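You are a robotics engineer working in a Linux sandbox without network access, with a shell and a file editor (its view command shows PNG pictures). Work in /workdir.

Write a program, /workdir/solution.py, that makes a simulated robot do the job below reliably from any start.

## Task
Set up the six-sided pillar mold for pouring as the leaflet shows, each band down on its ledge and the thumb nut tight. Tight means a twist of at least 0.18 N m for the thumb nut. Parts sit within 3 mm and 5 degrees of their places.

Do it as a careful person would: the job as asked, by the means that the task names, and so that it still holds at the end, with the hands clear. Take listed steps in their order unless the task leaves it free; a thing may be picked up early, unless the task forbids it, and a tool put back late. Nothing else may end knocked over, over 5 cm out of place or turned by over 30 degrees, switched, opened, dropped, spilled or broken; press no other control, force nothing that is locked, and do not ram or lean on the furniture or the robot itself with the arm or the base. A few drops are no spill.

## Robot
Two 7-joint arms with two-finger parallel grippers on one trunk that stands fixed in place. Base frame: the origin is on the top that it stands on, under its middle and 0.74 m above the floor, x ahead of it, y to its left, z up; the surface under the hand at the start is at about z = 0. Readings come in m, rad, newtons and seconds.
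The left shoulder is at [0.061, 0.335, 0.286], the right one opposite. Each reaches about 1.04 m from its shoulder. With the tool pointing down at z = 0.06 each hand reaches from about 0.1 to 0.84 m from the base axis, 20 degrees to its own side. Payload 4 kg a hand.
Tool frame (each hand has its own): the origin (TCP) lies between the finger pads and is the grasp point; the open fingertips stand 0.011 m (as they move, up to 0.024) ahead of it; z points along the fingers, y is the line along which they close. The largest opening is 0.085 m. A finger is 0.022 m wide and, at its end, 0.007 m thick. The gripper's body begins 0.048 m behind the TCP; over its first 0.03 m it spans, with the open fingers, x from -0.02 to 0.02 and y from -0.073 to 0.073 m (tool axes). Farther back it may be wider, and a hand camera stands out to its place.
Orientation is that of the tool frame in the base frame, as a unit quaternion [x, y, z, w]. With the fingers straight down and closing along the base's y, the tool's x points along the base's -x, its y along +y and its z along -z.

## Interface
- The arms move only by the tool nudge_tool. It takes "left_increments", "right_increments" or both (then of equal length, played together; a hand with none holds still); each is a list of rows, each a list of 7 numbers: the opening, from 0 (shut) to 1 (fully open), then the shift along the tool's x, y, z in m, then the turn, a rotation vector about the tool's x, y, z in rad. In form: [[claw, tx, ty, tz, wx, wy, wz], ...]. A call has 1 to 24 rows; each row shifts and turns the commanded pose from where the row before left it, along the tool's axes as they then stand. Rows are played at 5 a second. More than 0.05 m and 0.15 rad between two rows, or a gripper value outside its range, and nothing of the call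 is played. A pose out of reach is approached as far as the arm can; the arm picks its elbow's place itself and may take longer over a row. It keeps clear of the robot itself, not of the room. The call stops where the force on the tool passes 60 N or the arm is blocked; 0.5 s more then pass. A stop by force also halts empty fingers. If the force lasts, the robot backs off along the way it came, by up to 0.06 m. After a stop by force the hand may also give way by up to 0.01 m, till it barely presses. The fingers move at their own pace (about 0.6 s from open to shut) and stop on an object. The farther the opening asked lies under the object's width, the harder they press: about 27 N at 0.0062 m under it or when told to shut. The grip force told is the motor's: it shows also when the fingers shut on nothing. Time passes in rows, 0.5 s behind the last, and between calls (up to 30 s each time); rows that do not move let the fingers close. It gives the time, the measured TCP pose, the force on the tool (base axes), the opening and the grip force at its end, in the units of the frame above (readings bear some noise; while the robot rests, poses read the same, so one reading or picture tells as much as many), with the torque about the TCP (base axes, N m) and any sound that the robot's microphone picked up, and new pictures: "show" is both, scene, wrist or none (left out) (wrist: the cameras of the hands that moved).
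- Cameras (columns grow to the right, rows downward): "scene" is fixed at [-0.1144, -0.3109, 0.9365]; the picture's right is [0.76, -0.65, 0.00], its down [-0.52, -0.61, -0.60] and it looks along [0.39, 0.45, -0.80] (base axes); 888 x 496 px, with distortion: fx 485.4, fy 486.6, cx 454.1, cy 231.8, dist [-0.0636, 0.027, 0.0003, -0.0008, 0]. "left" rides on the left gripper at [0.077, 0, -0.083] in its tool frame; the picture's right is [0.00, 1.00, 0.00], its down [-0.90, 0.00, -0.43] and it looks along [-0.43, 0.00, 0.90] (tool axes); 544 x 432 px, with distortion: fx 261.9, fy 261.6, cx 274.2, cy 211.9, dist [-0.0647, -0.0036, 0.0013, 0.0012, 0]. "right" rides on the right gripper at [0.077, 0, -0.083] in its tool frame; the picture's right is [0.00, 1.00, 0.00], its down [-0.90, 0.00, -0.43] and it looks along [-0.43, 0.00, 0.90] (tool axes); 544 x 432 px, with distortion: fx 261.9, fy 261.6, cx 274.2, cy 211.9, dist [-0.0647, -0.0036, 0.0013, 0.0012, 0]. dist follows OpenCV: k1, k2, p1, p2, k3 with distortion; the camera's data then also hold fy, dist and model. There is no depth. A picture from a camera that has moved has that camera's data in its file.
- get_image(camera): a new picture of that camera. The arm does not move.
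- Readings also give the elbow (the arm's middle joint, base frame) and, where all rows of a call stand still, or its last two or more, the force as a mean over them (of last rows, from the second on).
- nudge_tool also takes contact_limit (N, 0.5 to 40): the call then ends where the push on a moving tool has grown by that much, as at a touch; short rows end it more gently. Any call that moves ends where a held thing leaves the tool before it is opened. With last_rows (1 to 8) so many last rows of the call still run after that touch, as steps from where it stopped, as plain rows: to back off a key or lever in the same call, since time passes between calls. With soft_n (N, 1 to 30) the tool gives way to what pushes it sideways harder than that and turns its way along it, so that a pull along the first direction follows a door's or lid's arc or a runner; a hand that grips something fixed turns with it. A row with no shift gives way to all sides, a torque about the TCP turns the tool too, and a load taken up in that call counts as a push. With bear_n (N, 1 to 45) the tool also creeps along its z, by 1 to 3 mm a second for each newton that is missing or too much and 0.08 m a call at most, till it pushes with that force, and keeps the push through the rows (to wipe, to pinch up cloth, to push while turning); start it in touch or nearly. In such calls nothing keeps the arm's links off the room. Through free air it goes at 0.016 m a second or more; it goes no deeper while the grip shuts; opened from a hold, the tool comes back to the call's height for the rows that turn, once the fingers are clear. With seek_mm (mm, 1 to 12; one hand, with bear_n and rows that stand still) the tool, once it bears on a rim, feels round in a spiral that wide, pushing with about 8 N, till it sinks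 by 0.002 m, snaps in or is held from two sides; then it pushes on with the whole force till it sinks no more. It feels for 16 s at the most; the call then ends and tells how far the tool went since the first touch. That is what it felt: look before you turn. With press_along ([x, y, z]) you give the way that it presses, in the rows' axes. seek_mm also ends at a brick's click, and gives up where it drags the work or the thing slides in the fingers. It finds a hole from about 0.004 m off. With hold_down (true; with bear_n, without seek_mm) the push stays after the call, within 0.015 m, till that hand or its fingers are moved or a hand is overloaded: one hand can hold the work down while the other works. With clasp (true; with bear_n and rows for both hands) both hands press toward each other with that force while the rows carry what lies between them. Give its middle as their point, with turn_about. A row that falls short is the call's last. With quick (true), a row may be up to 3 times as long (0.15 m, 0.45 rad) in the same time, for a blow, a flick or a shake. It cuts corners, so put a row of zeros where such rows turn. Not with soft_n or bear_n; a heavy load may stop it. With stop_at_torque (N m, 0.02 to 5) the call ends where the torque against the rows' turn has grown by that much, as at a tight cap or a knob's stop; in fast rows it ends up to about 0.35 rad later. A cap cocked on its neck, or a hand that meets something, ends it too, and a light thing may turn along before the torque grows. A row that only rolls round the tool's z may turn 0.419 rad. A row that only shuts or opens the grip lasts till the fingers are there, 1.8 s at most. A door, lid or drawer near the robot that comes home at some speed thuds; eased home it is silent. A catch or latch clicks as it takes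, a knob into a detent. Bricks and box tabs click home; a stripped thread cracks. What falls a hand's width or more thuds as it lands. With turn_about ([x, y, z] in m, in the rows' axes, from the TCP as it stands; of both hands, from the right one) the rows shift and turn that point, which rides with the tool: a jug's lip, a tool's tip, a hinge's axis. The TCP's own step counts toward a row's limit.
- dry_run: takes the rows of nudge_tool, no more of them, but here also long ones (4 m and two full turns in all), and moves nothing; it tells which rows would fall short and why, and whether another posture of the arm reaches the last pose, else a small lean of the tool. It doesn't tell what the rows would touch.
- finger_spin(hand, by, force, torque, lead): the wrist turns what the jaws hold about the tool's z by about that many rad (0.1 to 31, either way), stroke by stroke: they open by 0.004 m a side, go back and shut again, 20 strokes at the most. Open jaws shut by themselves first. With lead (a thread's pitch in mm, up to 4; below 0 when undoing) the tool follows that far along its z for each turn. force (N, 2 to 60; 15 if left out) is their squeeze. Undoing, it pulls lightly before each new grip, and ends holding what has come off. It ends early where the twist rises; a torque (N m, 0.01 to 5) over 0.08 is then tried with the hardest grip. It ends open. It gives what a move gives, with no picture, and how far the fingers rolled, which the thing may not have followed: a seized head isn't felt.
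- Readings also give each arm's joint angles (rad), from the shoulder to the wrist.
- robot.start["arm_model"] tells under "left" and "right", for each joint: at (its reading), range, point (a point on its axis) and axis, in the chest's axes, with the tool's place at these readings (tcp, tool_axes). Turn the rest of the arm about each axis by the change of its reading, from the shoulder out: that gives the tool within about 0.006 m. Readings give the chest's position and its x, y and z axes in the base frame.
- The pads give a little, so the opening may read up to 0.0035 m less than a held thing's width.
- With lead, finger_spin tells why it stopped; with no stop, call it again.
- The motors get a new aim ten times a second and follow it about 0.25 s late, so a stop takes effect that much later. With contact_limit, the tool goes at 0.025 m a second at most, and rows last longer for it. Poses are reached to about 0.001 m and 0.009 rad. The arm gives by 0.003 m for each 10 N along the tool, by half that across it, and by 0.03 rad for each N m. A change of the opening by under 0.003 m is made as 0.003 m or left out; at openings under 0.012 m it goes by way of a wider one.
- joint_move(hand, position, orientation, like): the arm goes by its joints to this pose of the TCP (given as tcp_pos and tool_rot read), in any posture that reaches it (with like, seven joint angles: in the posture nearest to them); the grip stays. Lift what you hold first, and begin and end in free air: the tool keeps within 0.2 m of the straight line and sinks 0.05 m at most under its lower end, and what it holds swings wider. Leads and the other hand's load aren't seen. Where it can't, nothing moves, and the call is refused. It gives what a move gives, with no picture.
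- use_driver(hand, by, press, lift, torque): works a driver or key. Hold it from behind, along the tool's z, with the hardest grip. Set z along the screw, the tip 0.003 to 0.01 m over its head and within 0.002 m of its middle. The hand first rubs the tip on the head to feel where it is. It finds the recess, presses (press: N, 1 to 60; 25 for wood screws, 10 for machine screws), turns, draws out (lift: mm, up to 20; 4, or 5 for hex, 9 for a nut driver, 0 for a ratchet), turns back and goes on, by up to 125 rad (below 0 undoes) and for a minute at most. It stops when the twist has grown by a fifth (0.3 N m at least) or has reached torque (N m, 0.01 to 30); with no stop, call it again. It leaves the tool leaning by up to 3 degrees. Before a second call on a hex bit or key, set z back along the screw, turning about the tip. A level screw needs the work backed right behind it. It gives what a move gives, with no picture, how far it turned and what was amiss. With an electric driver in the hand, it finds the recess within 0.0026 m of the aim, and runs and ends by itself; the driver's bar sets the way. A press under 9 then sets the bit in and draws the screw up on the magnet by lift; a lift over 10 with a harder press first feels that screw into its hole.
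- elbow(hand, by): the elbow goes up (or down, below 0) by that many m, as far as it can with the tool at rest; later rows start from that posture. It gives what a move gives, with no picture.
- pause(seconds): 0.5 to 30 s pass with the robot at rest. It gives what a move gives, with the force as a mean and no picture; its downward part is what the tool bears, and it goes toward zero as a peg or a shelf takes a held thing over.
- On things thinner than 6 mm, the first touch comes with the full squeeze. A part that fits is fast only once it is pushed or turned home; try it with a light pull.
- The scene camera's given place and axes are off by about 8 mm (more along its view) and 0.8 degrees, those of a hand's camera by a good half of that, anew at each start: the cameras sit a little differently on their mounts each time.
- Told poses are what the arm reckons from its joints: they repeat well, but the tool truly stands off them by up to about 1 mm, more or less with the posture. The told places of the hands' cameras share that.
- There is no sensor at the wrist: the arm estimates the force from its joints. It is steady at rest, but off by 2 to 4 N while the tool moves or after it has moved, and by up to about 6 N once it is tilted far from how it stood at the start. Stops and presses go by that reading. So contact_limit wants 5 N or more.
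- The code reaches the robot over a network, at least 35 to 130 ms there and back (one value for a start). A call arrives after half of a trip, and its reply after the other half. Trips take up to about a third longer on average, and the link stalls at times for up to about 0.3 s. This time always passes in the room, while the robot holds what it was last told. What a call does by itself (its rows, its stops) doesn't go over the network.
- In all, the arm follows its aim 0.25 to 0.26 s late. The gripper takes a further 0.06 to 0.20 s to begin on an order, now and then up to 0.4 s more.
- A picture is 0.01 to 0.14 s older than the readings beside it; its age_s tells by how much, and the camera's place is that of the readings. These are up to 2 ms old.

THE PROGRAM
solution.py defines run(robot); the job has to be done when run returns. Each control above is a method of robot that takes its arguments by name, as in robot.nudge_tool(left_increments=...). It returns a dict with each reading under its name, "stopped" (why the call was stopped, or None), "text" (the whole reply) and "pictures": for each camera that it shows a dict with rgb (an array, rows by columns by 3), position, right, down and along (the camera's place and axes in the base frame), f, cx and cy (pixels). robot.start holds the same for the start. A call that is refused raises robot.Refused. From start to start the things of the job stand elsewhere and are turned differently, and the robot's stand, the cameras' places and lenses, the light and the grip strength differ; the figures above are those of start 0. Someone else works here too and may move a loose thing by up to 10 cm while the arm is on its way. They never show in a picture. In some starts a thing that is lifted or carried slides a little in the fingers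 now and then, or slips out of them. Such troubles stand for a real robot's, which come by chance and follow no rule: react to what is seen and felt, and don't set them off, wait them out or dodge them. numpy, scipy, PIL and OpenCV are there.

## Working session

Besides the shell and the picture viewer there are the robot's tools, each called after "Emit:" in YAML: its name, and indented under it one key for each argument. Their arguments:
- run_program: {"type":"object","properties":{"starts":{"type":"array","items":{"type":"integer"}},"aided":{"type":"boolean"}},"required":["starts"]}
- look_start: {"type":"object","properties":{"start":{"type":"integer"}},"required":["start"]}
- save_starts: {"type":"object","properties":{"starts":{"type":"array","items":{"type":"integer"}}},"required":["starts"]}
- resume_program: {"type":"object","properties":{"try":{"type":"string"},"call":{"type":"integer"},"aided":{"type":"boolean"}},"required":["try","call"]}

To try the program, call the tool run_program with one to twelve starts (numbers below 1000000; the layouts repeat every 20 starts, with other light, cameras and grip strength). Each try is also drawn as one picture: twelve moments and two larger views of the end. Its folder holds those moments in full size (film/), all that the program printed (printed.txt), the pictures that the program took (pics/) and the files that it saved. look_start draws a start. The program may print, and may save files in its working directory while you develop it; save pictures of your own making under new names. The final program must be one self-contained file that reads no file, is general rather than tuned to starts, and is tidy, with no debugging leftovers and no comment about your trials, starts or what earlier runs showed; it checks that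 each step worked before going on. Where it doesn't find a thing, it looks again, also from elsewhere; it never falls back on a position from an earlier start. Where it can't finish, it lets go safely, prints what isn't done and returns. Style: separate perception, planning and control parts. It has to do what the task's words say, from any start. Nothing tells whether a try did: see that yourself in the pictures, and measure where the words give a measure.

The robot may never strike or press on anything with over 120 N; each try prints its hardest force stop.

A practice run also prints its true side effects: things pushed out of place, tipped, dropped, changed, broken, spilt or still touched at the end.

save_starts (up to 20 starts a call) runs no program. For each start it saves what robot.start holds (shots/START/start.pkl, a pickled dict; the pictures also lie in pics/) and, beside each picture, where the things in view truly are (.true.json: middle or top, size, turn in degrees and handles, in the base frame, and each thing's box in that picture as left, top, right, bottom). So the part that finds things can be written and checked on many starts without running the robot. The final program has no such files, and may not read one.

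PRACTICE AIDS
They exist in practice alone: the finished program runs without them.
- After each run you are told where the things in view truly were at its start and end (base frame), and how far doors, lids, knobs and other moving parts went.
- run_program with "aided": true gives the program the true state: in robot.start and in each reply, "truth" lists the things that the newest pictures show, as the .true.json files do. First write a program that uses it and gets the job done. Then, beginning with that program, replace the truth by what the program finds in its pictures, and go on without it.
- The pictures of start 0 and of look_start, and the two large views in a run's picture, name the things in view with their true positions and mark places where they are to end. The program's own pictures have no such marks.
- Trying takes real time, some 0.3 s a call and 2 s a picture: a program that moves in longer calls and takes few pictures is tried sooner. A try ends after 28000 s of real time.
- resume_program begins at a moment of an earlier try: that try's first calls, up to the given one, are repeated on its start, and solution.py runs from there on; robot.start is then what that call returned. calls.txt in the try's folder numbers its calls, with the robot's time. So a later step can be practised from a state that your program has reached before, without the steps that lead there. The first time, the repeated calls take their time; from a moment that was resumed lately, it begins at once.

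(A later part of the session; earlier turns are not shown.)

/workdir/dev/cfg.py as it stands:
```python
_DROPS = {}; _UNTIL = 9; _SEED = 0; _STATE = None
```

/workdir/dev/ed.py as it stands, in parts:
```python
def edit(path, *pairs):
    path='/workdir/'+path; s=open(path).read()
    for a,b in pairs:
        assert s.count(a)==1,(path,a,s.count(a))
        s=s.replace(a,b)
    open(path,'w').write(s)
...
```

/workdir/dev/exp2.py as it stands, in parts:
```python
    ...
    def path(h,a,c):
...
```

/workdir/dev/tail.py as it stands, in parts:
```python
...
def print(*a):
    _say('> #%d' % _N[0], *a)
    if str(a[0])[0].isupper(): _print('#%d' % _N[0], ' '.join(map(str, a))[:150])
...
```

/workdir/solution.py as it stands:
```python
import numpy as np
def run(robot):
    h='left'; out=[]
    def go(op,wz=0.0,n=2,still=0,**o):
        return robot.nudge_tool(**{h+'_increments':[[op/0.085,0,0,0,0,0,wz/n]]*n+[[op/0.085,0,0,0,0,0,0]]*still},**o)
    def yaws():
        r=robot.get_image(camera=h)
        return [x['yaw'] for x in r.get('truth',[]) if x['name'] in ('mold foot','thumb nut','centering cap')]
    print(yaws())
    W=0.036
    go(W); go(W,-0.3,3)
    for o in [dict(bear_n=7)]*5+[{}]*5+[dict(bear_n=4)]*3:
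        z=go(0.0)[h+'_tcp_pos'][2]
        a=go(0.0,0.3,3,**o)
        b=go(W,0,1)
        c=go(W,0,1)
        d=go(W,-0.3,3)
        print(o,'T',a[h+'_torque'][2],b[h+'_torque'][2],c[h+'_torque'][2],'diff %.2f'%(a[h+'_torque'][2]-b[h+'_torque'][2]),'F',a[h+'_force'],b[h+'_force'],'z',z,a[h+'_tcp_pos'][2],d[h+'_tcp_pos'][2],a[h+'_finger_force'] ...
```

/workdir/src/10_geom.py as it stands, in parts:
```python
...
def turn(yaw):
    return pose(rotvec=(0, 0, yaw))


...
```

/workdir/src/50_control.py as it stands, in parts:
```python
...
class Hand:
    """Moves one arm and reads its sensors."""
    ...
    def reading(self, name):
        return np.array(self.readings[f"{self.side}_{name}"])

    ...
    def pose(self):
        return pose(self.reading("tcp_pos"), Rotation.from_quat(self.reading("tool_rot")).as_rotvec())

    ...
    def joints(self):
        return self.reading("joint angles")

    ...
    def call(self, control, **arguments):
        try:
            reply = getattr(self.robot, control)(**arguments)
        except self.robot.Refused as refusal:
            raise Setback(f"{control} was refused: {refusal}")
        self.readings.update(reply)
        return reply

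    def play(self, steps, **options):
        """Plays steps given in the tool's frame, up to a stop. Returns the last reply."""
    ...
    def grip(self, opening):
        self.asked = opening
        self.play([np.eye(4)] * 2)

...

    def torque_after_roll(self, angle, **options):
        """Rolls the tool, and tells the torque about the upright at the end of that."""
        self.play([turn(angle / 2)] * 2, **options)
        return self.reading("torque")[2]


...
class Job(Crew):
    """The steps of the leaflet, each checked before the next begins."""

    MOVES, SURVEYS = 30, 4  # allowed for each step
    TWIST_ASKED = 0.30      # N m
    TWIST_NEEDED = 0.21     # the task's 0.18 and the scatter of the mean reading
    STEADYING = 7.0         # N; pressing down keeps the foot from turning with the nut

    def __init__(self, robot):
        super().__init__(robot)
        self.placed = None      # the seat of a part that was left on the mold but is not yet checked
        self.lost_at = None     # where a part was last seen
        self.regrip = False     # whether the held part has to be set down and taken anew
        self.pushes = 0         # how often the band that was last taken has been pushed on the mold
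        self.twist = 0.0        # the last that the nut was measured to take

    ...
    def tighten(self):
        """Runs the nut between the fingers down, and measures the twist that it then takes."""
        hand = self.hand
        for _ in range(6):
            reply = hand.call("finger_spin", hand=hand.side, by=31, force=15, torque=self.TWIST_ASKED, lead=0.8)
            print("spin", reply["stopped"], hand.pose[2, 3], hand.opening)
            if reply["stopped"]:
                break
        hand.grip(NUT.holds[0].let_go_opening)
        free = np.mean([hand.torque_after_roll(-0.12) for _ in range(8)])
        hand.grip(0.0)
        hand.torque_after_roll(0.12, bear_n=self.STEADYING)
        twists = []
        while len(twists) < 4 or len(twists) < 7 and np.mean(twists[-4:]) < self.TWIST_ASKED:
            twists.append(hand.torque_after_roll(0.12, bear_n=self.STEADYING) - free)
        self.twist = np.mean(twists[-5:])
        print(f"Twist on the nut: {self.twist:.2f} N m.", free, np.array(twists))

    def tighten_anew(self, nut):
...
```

Emit:
resume_program:
  try: "041_start312"
  call: 355
  aided: true

```text
start 312: the program ran to its end; ended at 845 s after 81 calls; force stops 0; side effects: hm cap is still touched; picture: runs/043_start312/film.png
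truly, at the start (base frame, m): mold foot middle [0.315, 0.08, 0.015], turned 166.0 degrees; wick pin middle [0.138, 0.248, 0.064], turned -85.0 degrees; mold seal middle [0.392, 0.248, 0.012], turned -110.0 degrees; mold half middle [0.459, 0.07, 0.055], turned 115.0 degrees; mold half middle [0.307, 0.378, 0.055], turned -51.0 degrees; wide band middle [0.264, 0.281, 0.008], turned -13.0 degrees; narrow band middle [0.262, -0.183, 0.008], turned 153.0 degrees; centering cap middle [0.463, -0.156, 0.008], turned -105.0 degrees; thumb nut middle [0.295, -0.311, 0.01], turned 149.0 degrees; leaflet middle [0.617, 0.099, 0.133], turned -89.0 degrees
truly, at the end (base frame, m): mold foot middle [0.315, 0.08, 0.015], turned 166.0 degrees; wick pin middle [0.315, 0.08, 0.078], turned -75.0 degrees; mold half middle [0.304, 0.09, 0.075], turned 46.0 degrees; mold half middle [0.325, 0.071, 0.075], turned -134.0 degrees; wide band middle [0.315, 0.081, 0.05], turned -73.0 degrees; narrow band middle [0.315, 0.08, 0.104], turned 167.0 degrees; centering cap middle [0.314, 0.08, 0.127], turned -74.0 degrees; thumb nut middle [0.314, 0.08, 0.145], turned 4.0 degrees; leaflet middle [0.617, 0.099, 0.133], turned -89.0 degrees
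[166.0, -72.0, 34.0]
{'bear_n': 7} T 0.26 0.12 0.12 diff 0.14 F [-1.5, -2.0, 4.5] [-1.8, -1.2, -0.2] z 0.1662 0.165 0.1626 22.1 [166.0, -75.0, 32.0]
{'bear_n': 7} T 0.3 0.13 0.12 diff 0.17 F [-1.1, -0.7, 5.8] [-1.8, 0.1, 1.2] z 0.1628 0.162 0.1596 21.5 [166.0, -75.0, 32.0]
{'bear_n': 7} T 0.33 0.24 0.23 diff 0.09 F [-1.6, -0.4, 4.0] [-1.8, 0.7, -0.2] z 0.1598 0.1587 0.1578 21.6 [166.0, -74.0, 32.0]
{'bear_n': 7} T 0.26 0.12 0.11 diff 0.14 F [-2.4, -1.8, 4.9] [-2.0, 0.2, 0.6] z 0.1588 0.1586 0.1577 22.0 [166.0, -74.0, 28.0]
{'bear_n': 7} T 0.25 0.09 0.11 diff 0.16 F [-1.2, -1.4, 4.8] [-1.4, -0.1, 0.1] z 0.1589 0.1588 0.1577 21.5 [166.0, -73.0, 22.0]
{} T 0.32 0.12 0.12 diff 0.20 F [-1.1, -1.4, 6.3] [-1.8, 0.1, 1.6] z 0.1588 0.1587 0.158 21.9 [166.0, -73.0, 16.0]
{} T 0.33 0.13 0.14 diff 0.20 F [-1.2, 0.1, 5.7] [-1.1, 0.8, 0.5] z 0.1587 0.1586 0.1576 22.1 [166.0, -73.0, 13.0]
{} T 0.29 0.13 0.13 diff 0.16 F [0.4, -1.6, 5.2] [-0.5, -0.4, 0.9] z 0.1587 0.1588 0.1578 21.7 [166.0, -73.0, 10.0]
{} T 0.35 0.03 0.02 diff 0.32 F [-0.5, -2.4, 4.6] [-0.7, 0.0, -0.2] z 0.1588 0.1588 0.1575 22.2 [166.0, -73.0, 9.0]
{} T 0.39 0.09 0.1 diff 0.30 F [-0.8, -1.3, 4.9] [-1.5, 0.0, -0.1] z 0.1586 0.1587 0.1579 21.9 [166.0, -73.0, 8.0]
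{'bear_n': 4} T 0.48 0.19 0.19 diff 0.29 F [-0.8, 0.5, 6.1] [-1.2, 1.1, 0.7] z 0.1588 0.1588 0.1579 21.3 [166.0, -74.0, 6.0]
{'bear_n': 4} T 0.41 0.2 0.2 diff 0.21 F [-1.3, -2.0, 5.7] [-2.0, -0.4, 0.7] z 0.1587 0.1586 0.1578 22.2 [166.0, -75.0, 4.0]
{'bear_n': 4} T 0.33 0.15 0.15 diff 0.18 F [-2.0, -3.0, 2.9] [-1.6, -1.6, 3.5] z 0.1587 0.1589 0.1576 21.1 [166.0, -74.0, 4.0]
```

```bash
cd /workdir; cat > dev/exp7.py <<'E'
import numpy as np
def run(robot):
    h='left'; out=[]
    def go(op,wz=0.0,n=2,still=0,dz=0,**o):
        return robot.nudge_tool(**{h+'_increments':[[op/0.085,0,0,dz/n,0,0,wz/n]]*n+[[op/0.085,0,0,0,0,0,0]]*still},**o)
    def yaws():
        r=robot.get_image(camera=h)
        return [x['yaw'] for x in r.get('truth',[]) if x['name'] in ('mold foot','thumb nut','centering cap')]
    print(yaws())
    W=0.036
    go(W); d=go(W,-0.3,3)
    for zz,n in [(0.166,3)]*6+[(0.163,3)]*4+[(0.1605,3)]*5+[(0.1605,1)]*4+[(0.1605,10)]*3:
        go(W,dz=d[h+'_tcp_pos'][2]-zz)
        z=go(0.0)[h+'_tcp_pos'][2]
        a=go(0.0,0.3,n)
        b=go(W,0,1)
        d=go(W,-0.3,3)
        print(n,'T',a[h+'_torque'][2],b[h+'_torque'][2],'diff %.2f'%(a[h+'_torque'][2]-b[h+'_torque'][2]),'Fz',a[h+'_force'][2],b[h+'_force'][2],'z',z,a[h+'_finger_force'],a[h+'_opening'],yaws())
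E
cp dev/exp7.py solution.py
```

```text
(no output)
```

Emit:
resume_program:
  try: "041_start312"
  call: 355
  aided: true

```text
start 312: the program ran to its end; ended at 896 s after 135 calls; force stops 0; side effects: none; picture: runs/044_start312/film.png
truly, at the start (base frame, m): mold foot middle [0.315, 0.08, 0.015], turned 166.0 degrees; wick pin middle [0.138, 0.248, 0.064], turned -85.0 degrees; mold seal middle [0.392, 0.248, 0.012], turned -110.0 degrees; mold half middle [0.459, 0.07, 0.055], turned 115.0 degrees; mold half middle [0.307, 0.378, 0.055], turned -51.0 degrees; wide band middle [0.264, 0.281, 0.008], turned -13.0 degrees; narrow band middle [0.262, -0.183, 0.008], turned 153.0 degrees; centering cap middle [0.463, -0.156, 0.008], turned -105.0 degrees; thumb nut middle [0.295, -0.311, 0.01], turned 149.0 degrees; leaflet middle [0.617, 0.099, 0.133], turned -89.0 degrees
truly, at the end (base frame, m): mold foot middle [0.315, 0.08, 0.015], turned 166.0 degrees; wick pin middle [0.315, 0.08, 0.078], turned -77.0 degrees; mold half middle [0.305, 0.09, 0.075], turned 45.0 degrees; mold half middle [0.325, 0.07, 0.075], turned -135.0 degrees; wide band middle [0.314, 0.081, 0.05], turned -75.0 degrees; narrow band middle [0.315, 0.08, 0.104], turned 165.0 degrees; centering cap middle [0.315, 0.08, 0.127], turned -75.0 degrees; thumb nut middle [0.315, 0.08, 0.145], turned 28.0 degrees; leaflet middle [0.617, 0.099, 0.133], turned -89.0 degrees
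[166.0, -72.0, 34.0]
3 T 0.27 0.17 diff 0.10 Fz 1.1 0.8 z 0.1655 21.8 0.0272 [166.0, -75.0, 32.0]
3 T 0.25 0.11 diff 0.14 Fz 1.5 1.2 z 0.1663 21.5 0.0272 [166.0, -75.0, 32.0]
3 T 0.25 0.09 diff 0.16 Fz 0.1 0.2 z 0.166 22.1 0.0272 [166.0, -75.0, 31.0]
3 T 0.27 0.11 diff 0.16 Fz 1.2 1.1 z 0.1651 21.9 0.0272 [166.0, -75.0, 31.0]
3 T 0.21 0.12 diff 0.09 Fz 0.3 -0.1 z 0.1657 21.6 0.0272 [166.0, -75.0, 31.0]
3 T 0.31 0.18 diff 0.13 Fz 1.5 1.6 z 0.1661 21.4 0.0272 [166.0, -75.0, 31.0]
3 T 0.22 0.07 diff 0.15 Fz 0.2 0.1 z 0.1634 21.9 0.0272 [166.0, -75.0, 31.0]
3 T 0.37 0.19 diff 0.18 Fz 0.6 0.8 z 0.1632 22.0 0.0272 [166.0, -75.0, 31.0]
3 T 0.25 0.12 diff 0.13 Fz 0.0 -0.1 z 0.1633 21.3 0.0272 [166.0, -75.0, 31.0]
3 T 0.23 0.06 diff 0.17 Fz 1.7 1.9 z 0.1636 21.7 0.0272 [166.0, -75.0, 31.0]
3 T 0.11 -0.02 diff 0.13 Fz 1.3 1.1 z 0.1605 21.8 0.0272 [166.0, -75.0, 30.0]
3 T 0.25 0.15 diff 0.10 Fz 0.2 -0.4 z 0.1613 21.6 0.0272 [166.0, -75.0, 30.0]
3 T 0.17 0.11 diff 0.06 Fz -0.1 0.0 z 0.1602 22.2 0.0272 [166.0, -75.0, 30.0]
3 T 0.19 0.04 diff 0.15 Fz 1.2 0.8 z 0.1613 22.0 0.0272 [166.0, -75.0, 30.0]
3 T 0.21 0.09 diff 0.12 Fz 0.5 0.5 z 0.1607 22.0 0.0272 [166.0, -75.0, 30.0]
1 T 0.25 0.09 diff 0.16 Fz 2.2 0.5 z 0.1608 21.6 0.0272 [166.0, -75.0, 30.0]
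1 T 0.25 0.15 diff 0.10 Fz 2.1 1.7 z 0.1607 21.9 0.0272 [166.0, -75.0, 30.0]
1 T 0.29 0.14 diff 0.15 Fz 4.0 0.6 z 0.1607 21.9 0.0272 [166.0, -75.0, 30.0]
1 T 0.14 0.04 diff 0.10 Fz -0.1 -0.5 z 0.1603 21.4 0.0272 [166.0, -75.0, 30.0]
10 T 0.21 0.12 diff 0.09 Fz 0.0 -0.3 z 0.1614 21.5 0.0272 [166.0, -75.0, 29.0]
10 T 0.17 0.07 diff 0.10 Fz -1.1 -1.2 z 0.1606 21.8 0.0272 [166.0, -75.0, 29.0]
10 T 0.18 0.1 diff 0.08 Fz -0.6 -0.6 z 0.1608 21.9 0.0272 [166.0, -75.0, 28.0]
```

```bash
cd /workdir; grep -o '"name": "thumb nut"[^}]*}' $(ls shots/*/pics/*right.true.json | head -3); cat > dev/exp7.py <<'E'
import numpy as np
def run(robot):
    h='left'; out=[]
    def go(op,wz=0.0,n=2,still=0,dz=0,**o):
        return robot.nudge_tool(**{h+'_increments':[[op/0.085,0,0,dz/n,0,0,wz/n]]*n+[[op/0.085,0,0,0,0,0,0]]*still},**o)
    def yaws():
        r=robot.get_image(camera=h)
        return [x['yaw'] for x in r.get('truth',[]) if x['name'] in ('mold foot','thumb nut','centering cap')]
    print(yaws())
    W=0.036
    go(W); d=go(W,-0.9,8)
    q0=d[h+'_joint angles'][6]
    for s,e in [(0,x) for x in (0.06,0.12,0.18,0.24,0.3,0.36,0.42,0.5,0.6,0.7,0.8,0.9)]+[(x,0.9) for x in (0.2,0.4,0.5,0.6,0.7,0.8)]:
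        go(W,q0+s-d[h+'_joint angles'][6],8,dz=d[h+'_tcp_pos'][2]-0.165)
        g=go(0.0)
        a=go(0.0,e-s,int(np.ceil((e-s)/0.1)))
        d=b=go(W,0,1)
        print(s,e,'T',g[h+'_torque'][2],a[h+'_torque'][2],b[h+'_torque'][2],'diff %.2f'%(a[h+'_torque'][2]-b[h+'_torque'][2]),'q',g[h+'_joint angles'][6],a[h+'_joint angles'][6],b[h+'_joint angles'][6],'F',np.round(np.subtract(a[h+'_force'],b[h+'_force']),1),a[h+'_finger_force'],g[h+'_opening'],a[h+'_opening'],yaws())
E
cp dev/exp7.py solution.py
```

```text
shots/0/pics/000_right.true.json:"name": "thumb nut", "centre": [0.191, 0.053, 0.01], "size": [0.028, 0.028, 0.02], "yaw": -136.0, "tilt": 0, "foot_top_z": [0.0, 0.02], "box": [312, -41, 342, -6]}
shots/1/pics/000_right.true.json:"name": "thumb nut", "centre": [0.331, -0.267, 0.01], "size": [0.028, 0.028, 0.02], "yaw": 137.0, "tilt": 0, "foot_top_z": [0.0, 0.02], "box": [136, 112, 159, 132]}
shots/10/pics/000_right.true.json:"name": "thumb nut", "centre": [0.305, 0.059, 0.01], "size": [0.028, 0.028, 0.02], "yaw": -69.0, "tilt": 0, "foot_top_z": [0.0, 0.02], "box": [429, 21, 461, 53]}
```

Emit:
resume_program:
  try: "041_start312"
  call: 355
  aided: true

```text
start 312: the program ran to its end; ended at 877 s after 93 calls; force stops 0; side effects: none; picture: runs/045_start312/film.png
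truly, at the start (base frame, m): mold foot middle [0.315, 0.08, 0.015], turned 166.0 degrees; wick pin middle [0.138, 0.248, 0.064], turned -85.0 degrees; mold seal middle [0.392, 0.248, 0.012], turned -110.0 degrees; mold half middle [0.459, 0.07, 0.055], turned 115.0 degrees; mold half middle [0.307, 0.378, 0.055], turned -51.0 degrees; wide band middle [0.264, 0.281, 0.008], turned -13.0 degrees; narrow band middle [0.262, -0.183, 0.008], turned 153.0 degrees; centering cap middle [0.463, -0.156, 0.008], turned -105.0 degrees; thumb nut middle [0.295, -0.311, 0.01], turned 149.0 degrees; leaflet middle [0.617, 0.099, 0.133], turned -89.0 degrees
truly, at the end (base frame, m): mold foot middle [0.315, 0.08, 0.015], turned 166.0 degrees; wick pin middle [0.315, 0.08, 0.078], turned -77.0 degrees; mold half middle [0.304, 0.09, 0.075], turned 45.0 degrees; mold half middle [0.325, 0.07, 0.075], turned -135.0 degrees; wide band middle [0.314, 0.08, 0.05], turned -75.0 degrees; narrow band middle [0.315, 0.08, 0.104], turned 165.0 degrees; centering cap middle [0.315, 0.08, 0.127], turned -75.0 degrees; thumb nut middle [0.315, 0.08, 0.145], turned 22.0 degrees; leaflet middle [0.617, 0.099, 0.133], turned -89.0 degrees
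[166.0, -72.0, 34.0]
0 0.06 T 0.03 0.4 0.17 diff 0.23 q 1.232 1.281 1.286 F [-0.5 -1.3 -0.2] 22.0 0.0279 0.0279 [166.0, -75.0, 32.0]
0 0.12 T 0.15 0.28 0.08 diff 0.20 q 1.243 1.333 1.34 F [-0.1 -0.3  0. ] 21.5 0.0275 0.0279 [166.0, -75.0, 31.0]
0 0.18 T 0.11 0.26 0.08 diff 0.18 q 1.253 1.393 1.4 F [0.3 0.1 0.3] 21.3 0.0275 0.0279 [166.0, -75.0, 31.0]
0 0.24 T 0.13 0.22 0.11 diff 0.11 q 1.257 1.454 1.454 F [-0.3 -0.8  0.1] 21.9 0.0275 0.0275 [166.0, -75.0, 31.0]
0 0.3 T 0.17 0.21 0.12 diff 0.09 q 1.267 1.506 1.506 F [ 0.4 -0.9  0.1] 21.3 0.0275 0.0275 [166.0, -75.0, 31.0]
0 0.36 T 0.17 0.25 0.02 diff 0.23 q 1.292 1.574 1.58 F [ 2.1 -0.3  0.6] 21.6 0.0279 0.0272 [166.0, -75.0, 31.0]
0 0.42 T -0.04 0.47 0.13 diff 0.34 q 1.297 1.627 1.632 F [ 1.4 -0.1  0.7] 21.6 0.0279 0.0272 [166.0, -75.0, 30.0]
0 0.5 T 0.21 0.39 0.14 diff 0.25 q 1.314 1.714 1.723 F [ 1.7 -2.3  0.6] 22.1 0.0279 0.0275 [166.0, -75.0, 29.0]
0 0.6 T 0.15 0.28 0.1 diff 0.18 q 1.323 1.803 1.812 F [ 0.9 -1.4  0. ] 22.1 0.0279 0.0279 [166.0, -75.0, 29.0]
0 0.7 T 0.19 0.28 0.12 diff 0.16 q 1.339 1.885 1.885 F [ 0.  -0.9  0.1] 21.9 0.0279 0.0275 [166.0, -75.0, 28.0]
0 0.8 T 0.18 0.3 0.18 diff 0.12 q 1.368 2.0 1.998 F [ 0.7 -2.2  0.6] 21.9 0.0279 0.0272 [166.0, -75.0, 27.0]
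0 0.9 T 0.03 0.56 0.2 diff 0.36 q 1.401 2.105 2.112 F [-1.4 -1.7  0.3] 22.3 0.0279 0.0275 [166.0, -75.0, 27.0]
0.2 0.9 T 0.07 0.46 0.2 diff 0.26 q 1.576 2.121 2.122 F [-0.2 -1.5  0.6] 21.8 0.0272 0.0272 [166.0, -75.0, 24.0]
0.4 0.9 T 0.21 0.38 0.19 diff 0.19 q 1.745 2.121 2.131 F [-0.5 -0.5  0. ] 21.6 0.0275 0.0272 [166.0, -75.0, 23.0]
0.5 0.9 T 0.13 0.39 0.13 diff 0.26 q 1.819 2.128 2.135 F [-0.2 -1.3 -0.3] 21.8 0.0279 0.0272 [166.0, -75.0, 22.0]
0.6 0.9 T 0.12 0.4 0.14 diff 0.26 q 1.892 2.128 2.135 F [ 0.8 -0.6  0.4] 21.1 0.0279 0.0272 [166.0, -75.0, 22.0]
0.7 0.9 T 0.21 0.38 0.12 diff 0.26 q 1.969 2.121 2.121 F [ 0.  -1.6  0.4] 21.9 0.0279 0.0272 [166.0, -75.0, 22.0]
0.8 0.9 T 0.05 0.39 0.16 diff 0.23 q 2.051 2.119 2.124 F [ 0.4 -1.  -0.3] 21.2 0.0272 0.0272 [166.0, -75.0, 22.0]
```

```bash
cd /workdir; cat dev/ed.py; cat dev/resume.py; python - <<'E'
import sys; sys.path.insert(0,'dev')
from ed import *
p='src/50_control.py'
edit(p,('''    def torque_after_roll(self, angle, **options):
        """Rolls the tool, and tells the torque about the upright at the end of that."""
        self.play([turn(angle / 2)] * 2, **options)
        return self.reading("torque")[2]
''','''    def try_twist(self, angle):
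        """Shuts the open fingers, rolls them and opens them again. Returns the torque that the opening relieves.

        The reading's own error changes only while the arm moves, so it drops out of this difference.
        """
        opening = self.asked
        self.grip(0.0)
        self.play([turn(angle / 2)] * 2)
        loaded = self.reading("torque")[2]
        self.grip(opening)
        return loaded - self.reading("torque")[2]
'''),
('''    TWIST_NEEDED = 0.21     # the task's 0.18 and the scatter of the mean reading
    STEADYING = 7.0         # N; pressing down keeps the foot from turning with the nut
''','''    TWIST_NEEDED = 0.24     # the task's 0.18 and twice the scatter of a reading
'''),
('''            reply = hand.call("finger_spin", hand=hand.side, by=31, force=15, torque=self.TWIST_ASKED, lead=0.8)
            print("spin", reply["stopped"], hand.pose[2, 3], hand.opening)
            if reply["stopped"]:
                break
        hand.grip(NUT.holds[0].let_go_opening)
        free = np.mean([hand.torque_after_roll(-0.12) for _ in range(8)])
        hand.grip(0.0)
        hand.torque_after_roll(0.12, bear_n=self.STEADYING)
        twists = []
        while len(twists) < 4 or len(twists) < 7 and np.mean(twists[-4:]) < self.TWIST_ASKED:
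            twists.append(hand.torque_after_roll(0.12, bear_n=self.STEADYING) - free)
        self.twist = np.mean(twists[-5:])
        print(f"Twist on the nut: {self.twist:.2f} N m.", free, np.array(twists))
''','''            if hand.call("finger_spin", hand=hand.side, by=31, force=15, torque=self.TWIST_ASKED, lead=0.8)["stopped"]:
                break
        hand.grip(NUT.holds[0].let_go_opening)
        hand.play([turn(-0.12)] * 8)
        twists = []
        while len(twists) < 8 and sum(twist >= self.TWIST_NEEDED for twist in twists) < 2:
            twists.append(hand.try_twist(0.12))
        self.twist = max(twists)
        print(f"Twist on the nut: {self.twist:.2f} N m.", np.array(twists))
'''))
E
cat > dev/exp8.py <<'E'
def run(robot):
    np.set_printoptions(precision=3, suppress=True, linewidth=200)
    job = Job(robot)
    job.hand = min(job.hands.values(), key=lambda h: h.pose[2, 3]); hand = job.hand
    def yaws():
        r=robot.get_image(camera=hand.side)
        return [x['yaw'] for x in r.get('truth',[]) if x['name'] in ('mold foot','thumb nut','centering cap')]
    f = Hand.try_twist
    def g(self, a):
        t = f(self, a); print('%.2f' % t, yaws(), self.joints[6], self.pose[2,3]); return t
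    Hand.try_twist = g
    print(yaws())
    job.tighten()
    job.tighten()
E
cat src/*.py dev/exp8.py > solution.py; grep -n finger_spin runs/041_start31[1456]/calls.txt
```

```text
def edit(path, *pairs):
    path='/workdir/'+path; s=open(path).read()
    for a,b in pairs:
        assert s.count(a)==1,(path,a,s.count(a))
        s=s.replace(a,b)
    open(path,'w').write(s)
def between(path,a,b,new):
    path='/workdir/'+path; s=open(path).read()
    assert s.count(a)==1,(a,s.count(a))
    i=s.index(a); j=s.index(b,i+1) if b else len(s)
    open(path,'w').write(s[:i]+new+s[j:])
# RUN call placed|lost|none until : writes cfg.py with the state at a shot
import pickle,glob,sys
S=pickle.load(open(glob.glob(f'/workdir/runs/{sys.argv[1]}*/shots.pkl')[0],'rb')); c=int(sys.argv[2]); s=min(S,key=lambda s:abs(s['call']-c))
st=dict(mounts={x['hand']:x['mount'].tolist() for x in S},things=[(n,T.tolist()) for n,T,h in s['scene'] if not h],hand=s['hand'],what=sys.argv[3])
print(s['call'],s['tag'],[n for n,_ in st['things']])
open('/workdir/dev/cfg.py','w').write(f'_DROPS = {{}}; _UNTIL = {sys.argv[4]}; _SEED = 0\n_STATE = {st!r}\n')
runs/041_start311/calls.txt:396:396 729.2 s finger_spin
runs/041_start311/calls.txt:397:397 800.8 s finger_spin
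runs/041_start311/calls.txt:398:398 840.7 s finger_spin
runs/041_start314/calls.txt:350:350 636.9 s finger_spin
runs/041_start314/calls.txt:351:351 709.4 s finger_spin
runs/041_start314/calls.txt:352:352 749.0 s finger_spin
runs/041_start315/calls.txt:339:339 620.1 s finger_spin
runs/041_start315/calls.txt:340:340 692.2 s finger_spin
runs/041_start315/calls.txt:341:341 730.6 s finger_spin
runs/041_start316/calls.txt:410:410 733.2 s finger_spin
runs/041_start316/calls.txt:411:411 804.8 s finger_spin
runs/041_start316/calls.txt:412:412 854.8 s finger_spin
runs/041_start316/calls.txt:441:441 901.9 s finger_spin
```

Emit:
resume_program:
  try: "041_start316"
  call: 411
  aided: true

```text
start 316: the program ran to its end; ended at 906 s after 43 calls; force stops 0; side effects: none; picture: runs/046_start316/film.png
truly, at the start (base frame, m): mold foot middle [0.349, 0.003, 0.015], turned -89.0 degrees; wick pin middle [0.389, 0.187, 0.064], turned -72.0 degrees; mold seal middle [0.087, 0.106, 0.012], turned 6.0 degrees; mold half middle [0.262, 0.185, 0.055], turned -36.0 degrees; mold half middle [0.357, 0.337, 0.055], turned -92.0 degrees; wide band middle [0.175, -0.144, 0.008], turned -31.0 degrees; narrow band middle [0.138, -0.023, 0.008], turned -134.0 degrees; centering cap middle [0.278, -0.193, 0.008], turned 9.0 degrees; thumb nut middle [0.308, -0.34, 0.01], turned -154.0 degrees; leaflet middle [0.566, -0.082, 0.133], turned -97.0 degrees
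truly, at the end (base frame, m): mold foot middle [0.349, 0.004, 0.015], turned -89.0 degrees; wick pin middle [0.349, 0.003, 0.078], turned -91.0 degrees; mold half middle [0.342, -0.009, 0.075], turned 150.0 degrees; mold half middle [0.356, 0.016, 0.075], turned -30.0 degrees; wide band middle [0.349, 0.004, 0.05], turned -30.0 degrees; narrow band middle [0.349, 0.003, 0.104], turned 150.0 degrees; centering cap middle [0.349, 0.003, 0.127], turned 90.0 degrees; thumb nut middle [0.349, 0.003, 0.145], turned -175.0 degrees; leaflet middle [0.566, -0.082, 0.133], turned -97.0 degrees
[-89.0, 90.0, -126.0]
0.27 [-89.0, 90.0, -173.0] -0.55 0.1632
0.18 [-89.0, 90.0, -173.0] -0.452 0.1631
0.06 [-89.0, 90.0, -173.0] -0.344 0.163
0.23 [-89.0, 90.0, -173.0] -0.239 0.1631
0.30 [-89.0, 90.0, -174.0] -0.141 0.163
Twist on the nut: 0.30 N m. [0.27 0.18 0.06 0.23 0.3 ]
0.20 [-89.0, 90.0, -175.0] -0.422 0.1623
0.15 [-89.0, 90.0, -175.0] -0.323 0.1623
0.25 [-89.0, 90.0, -175.0] -0.223 0.1628
0.30 [-89.0, 90.0, -175.0] -0.119 0.1628
Twist on the nut: 0.30 N m. [0.2  0.15 0.25 0.3 ]
```

Emit:
resume_program:
  try: "041_start315"
  call: 340
  aided: true

```text
start 315: the program ran to its end; ended at 763 s after 23 calls; force stops 0; side effects: none; picture: runs/047_start315/film.png
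truly, at the start (base frame, m): mold foot middle [0.317, 0.018, 0.015], turned -15.0 degrees; wick pin middle [0.376, 0.332, 0.064], turned -119.0 degrees; mold seal middle [0.316, 0.144, 0.012], turned 15.0 degrees; mold half middle [0.159, 0.05, 0.055], turned 71.0 degrees; mold half middle [0.241, 0.26, 0.055], turned 155.0 degrees; wide band middle [0.156, -0.127, 0.008], turned -26.0 degrees; narrow band middle [0.322, -0.293, 0.008], turned -159.0 degrees; centering cap middle [0.539, -0.23, 0.008], turned 118.0 degrees; thumb nut middle [0.345, -0.208, 0.01], turned 130.0 degrees; leaflet middle [0.527, 0.058, 0.133], turned -86.0 degrees
truly, at the end (base frame, m): mold foot middle [0.317, 0.018, 0.015], turned -15.0 degrees; wick pin middle [0.316, 0.017, 0.078], turned -17.0 degrees; mold half middle [0.303, 0.014, 0.075], turned 104.0 degrees; mold half middle [0.331, 0.021, 0.075], turned -76.0 degrees; wide band middle [0.316, 0.017, 0.05], turned 44.0 degrees; narrow band middle [0.317, 0.018, 0.104], turned -76.0 degrees; centering cap middle [0.317, 0.018, 0.127], turned -136.0 degrees; thumb nut middle [0.316, 0.017, 0.145], turned 75.0 degrees; leaflet middle [0.527, 0.058, 0.133], turned -86.0 degrees
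[-15.0, -136.0, 43.0]
0.44 [-15.0, -136.0, 91.0] 0.747 0.1671
0.50 [-15.0, -136.0, 85.0] 0.843 0.1671
Twist on the nut: 0.50 N m. [0.44 0.5 ]
0.44 [-15.0, -136.0, 75.0] 0.199 0.167
0.30 [-15.0, -136.0, 75.0] 0.298 0.1668
Twist on the nut: 0.44 N m. [0.44 0.3 ]
```

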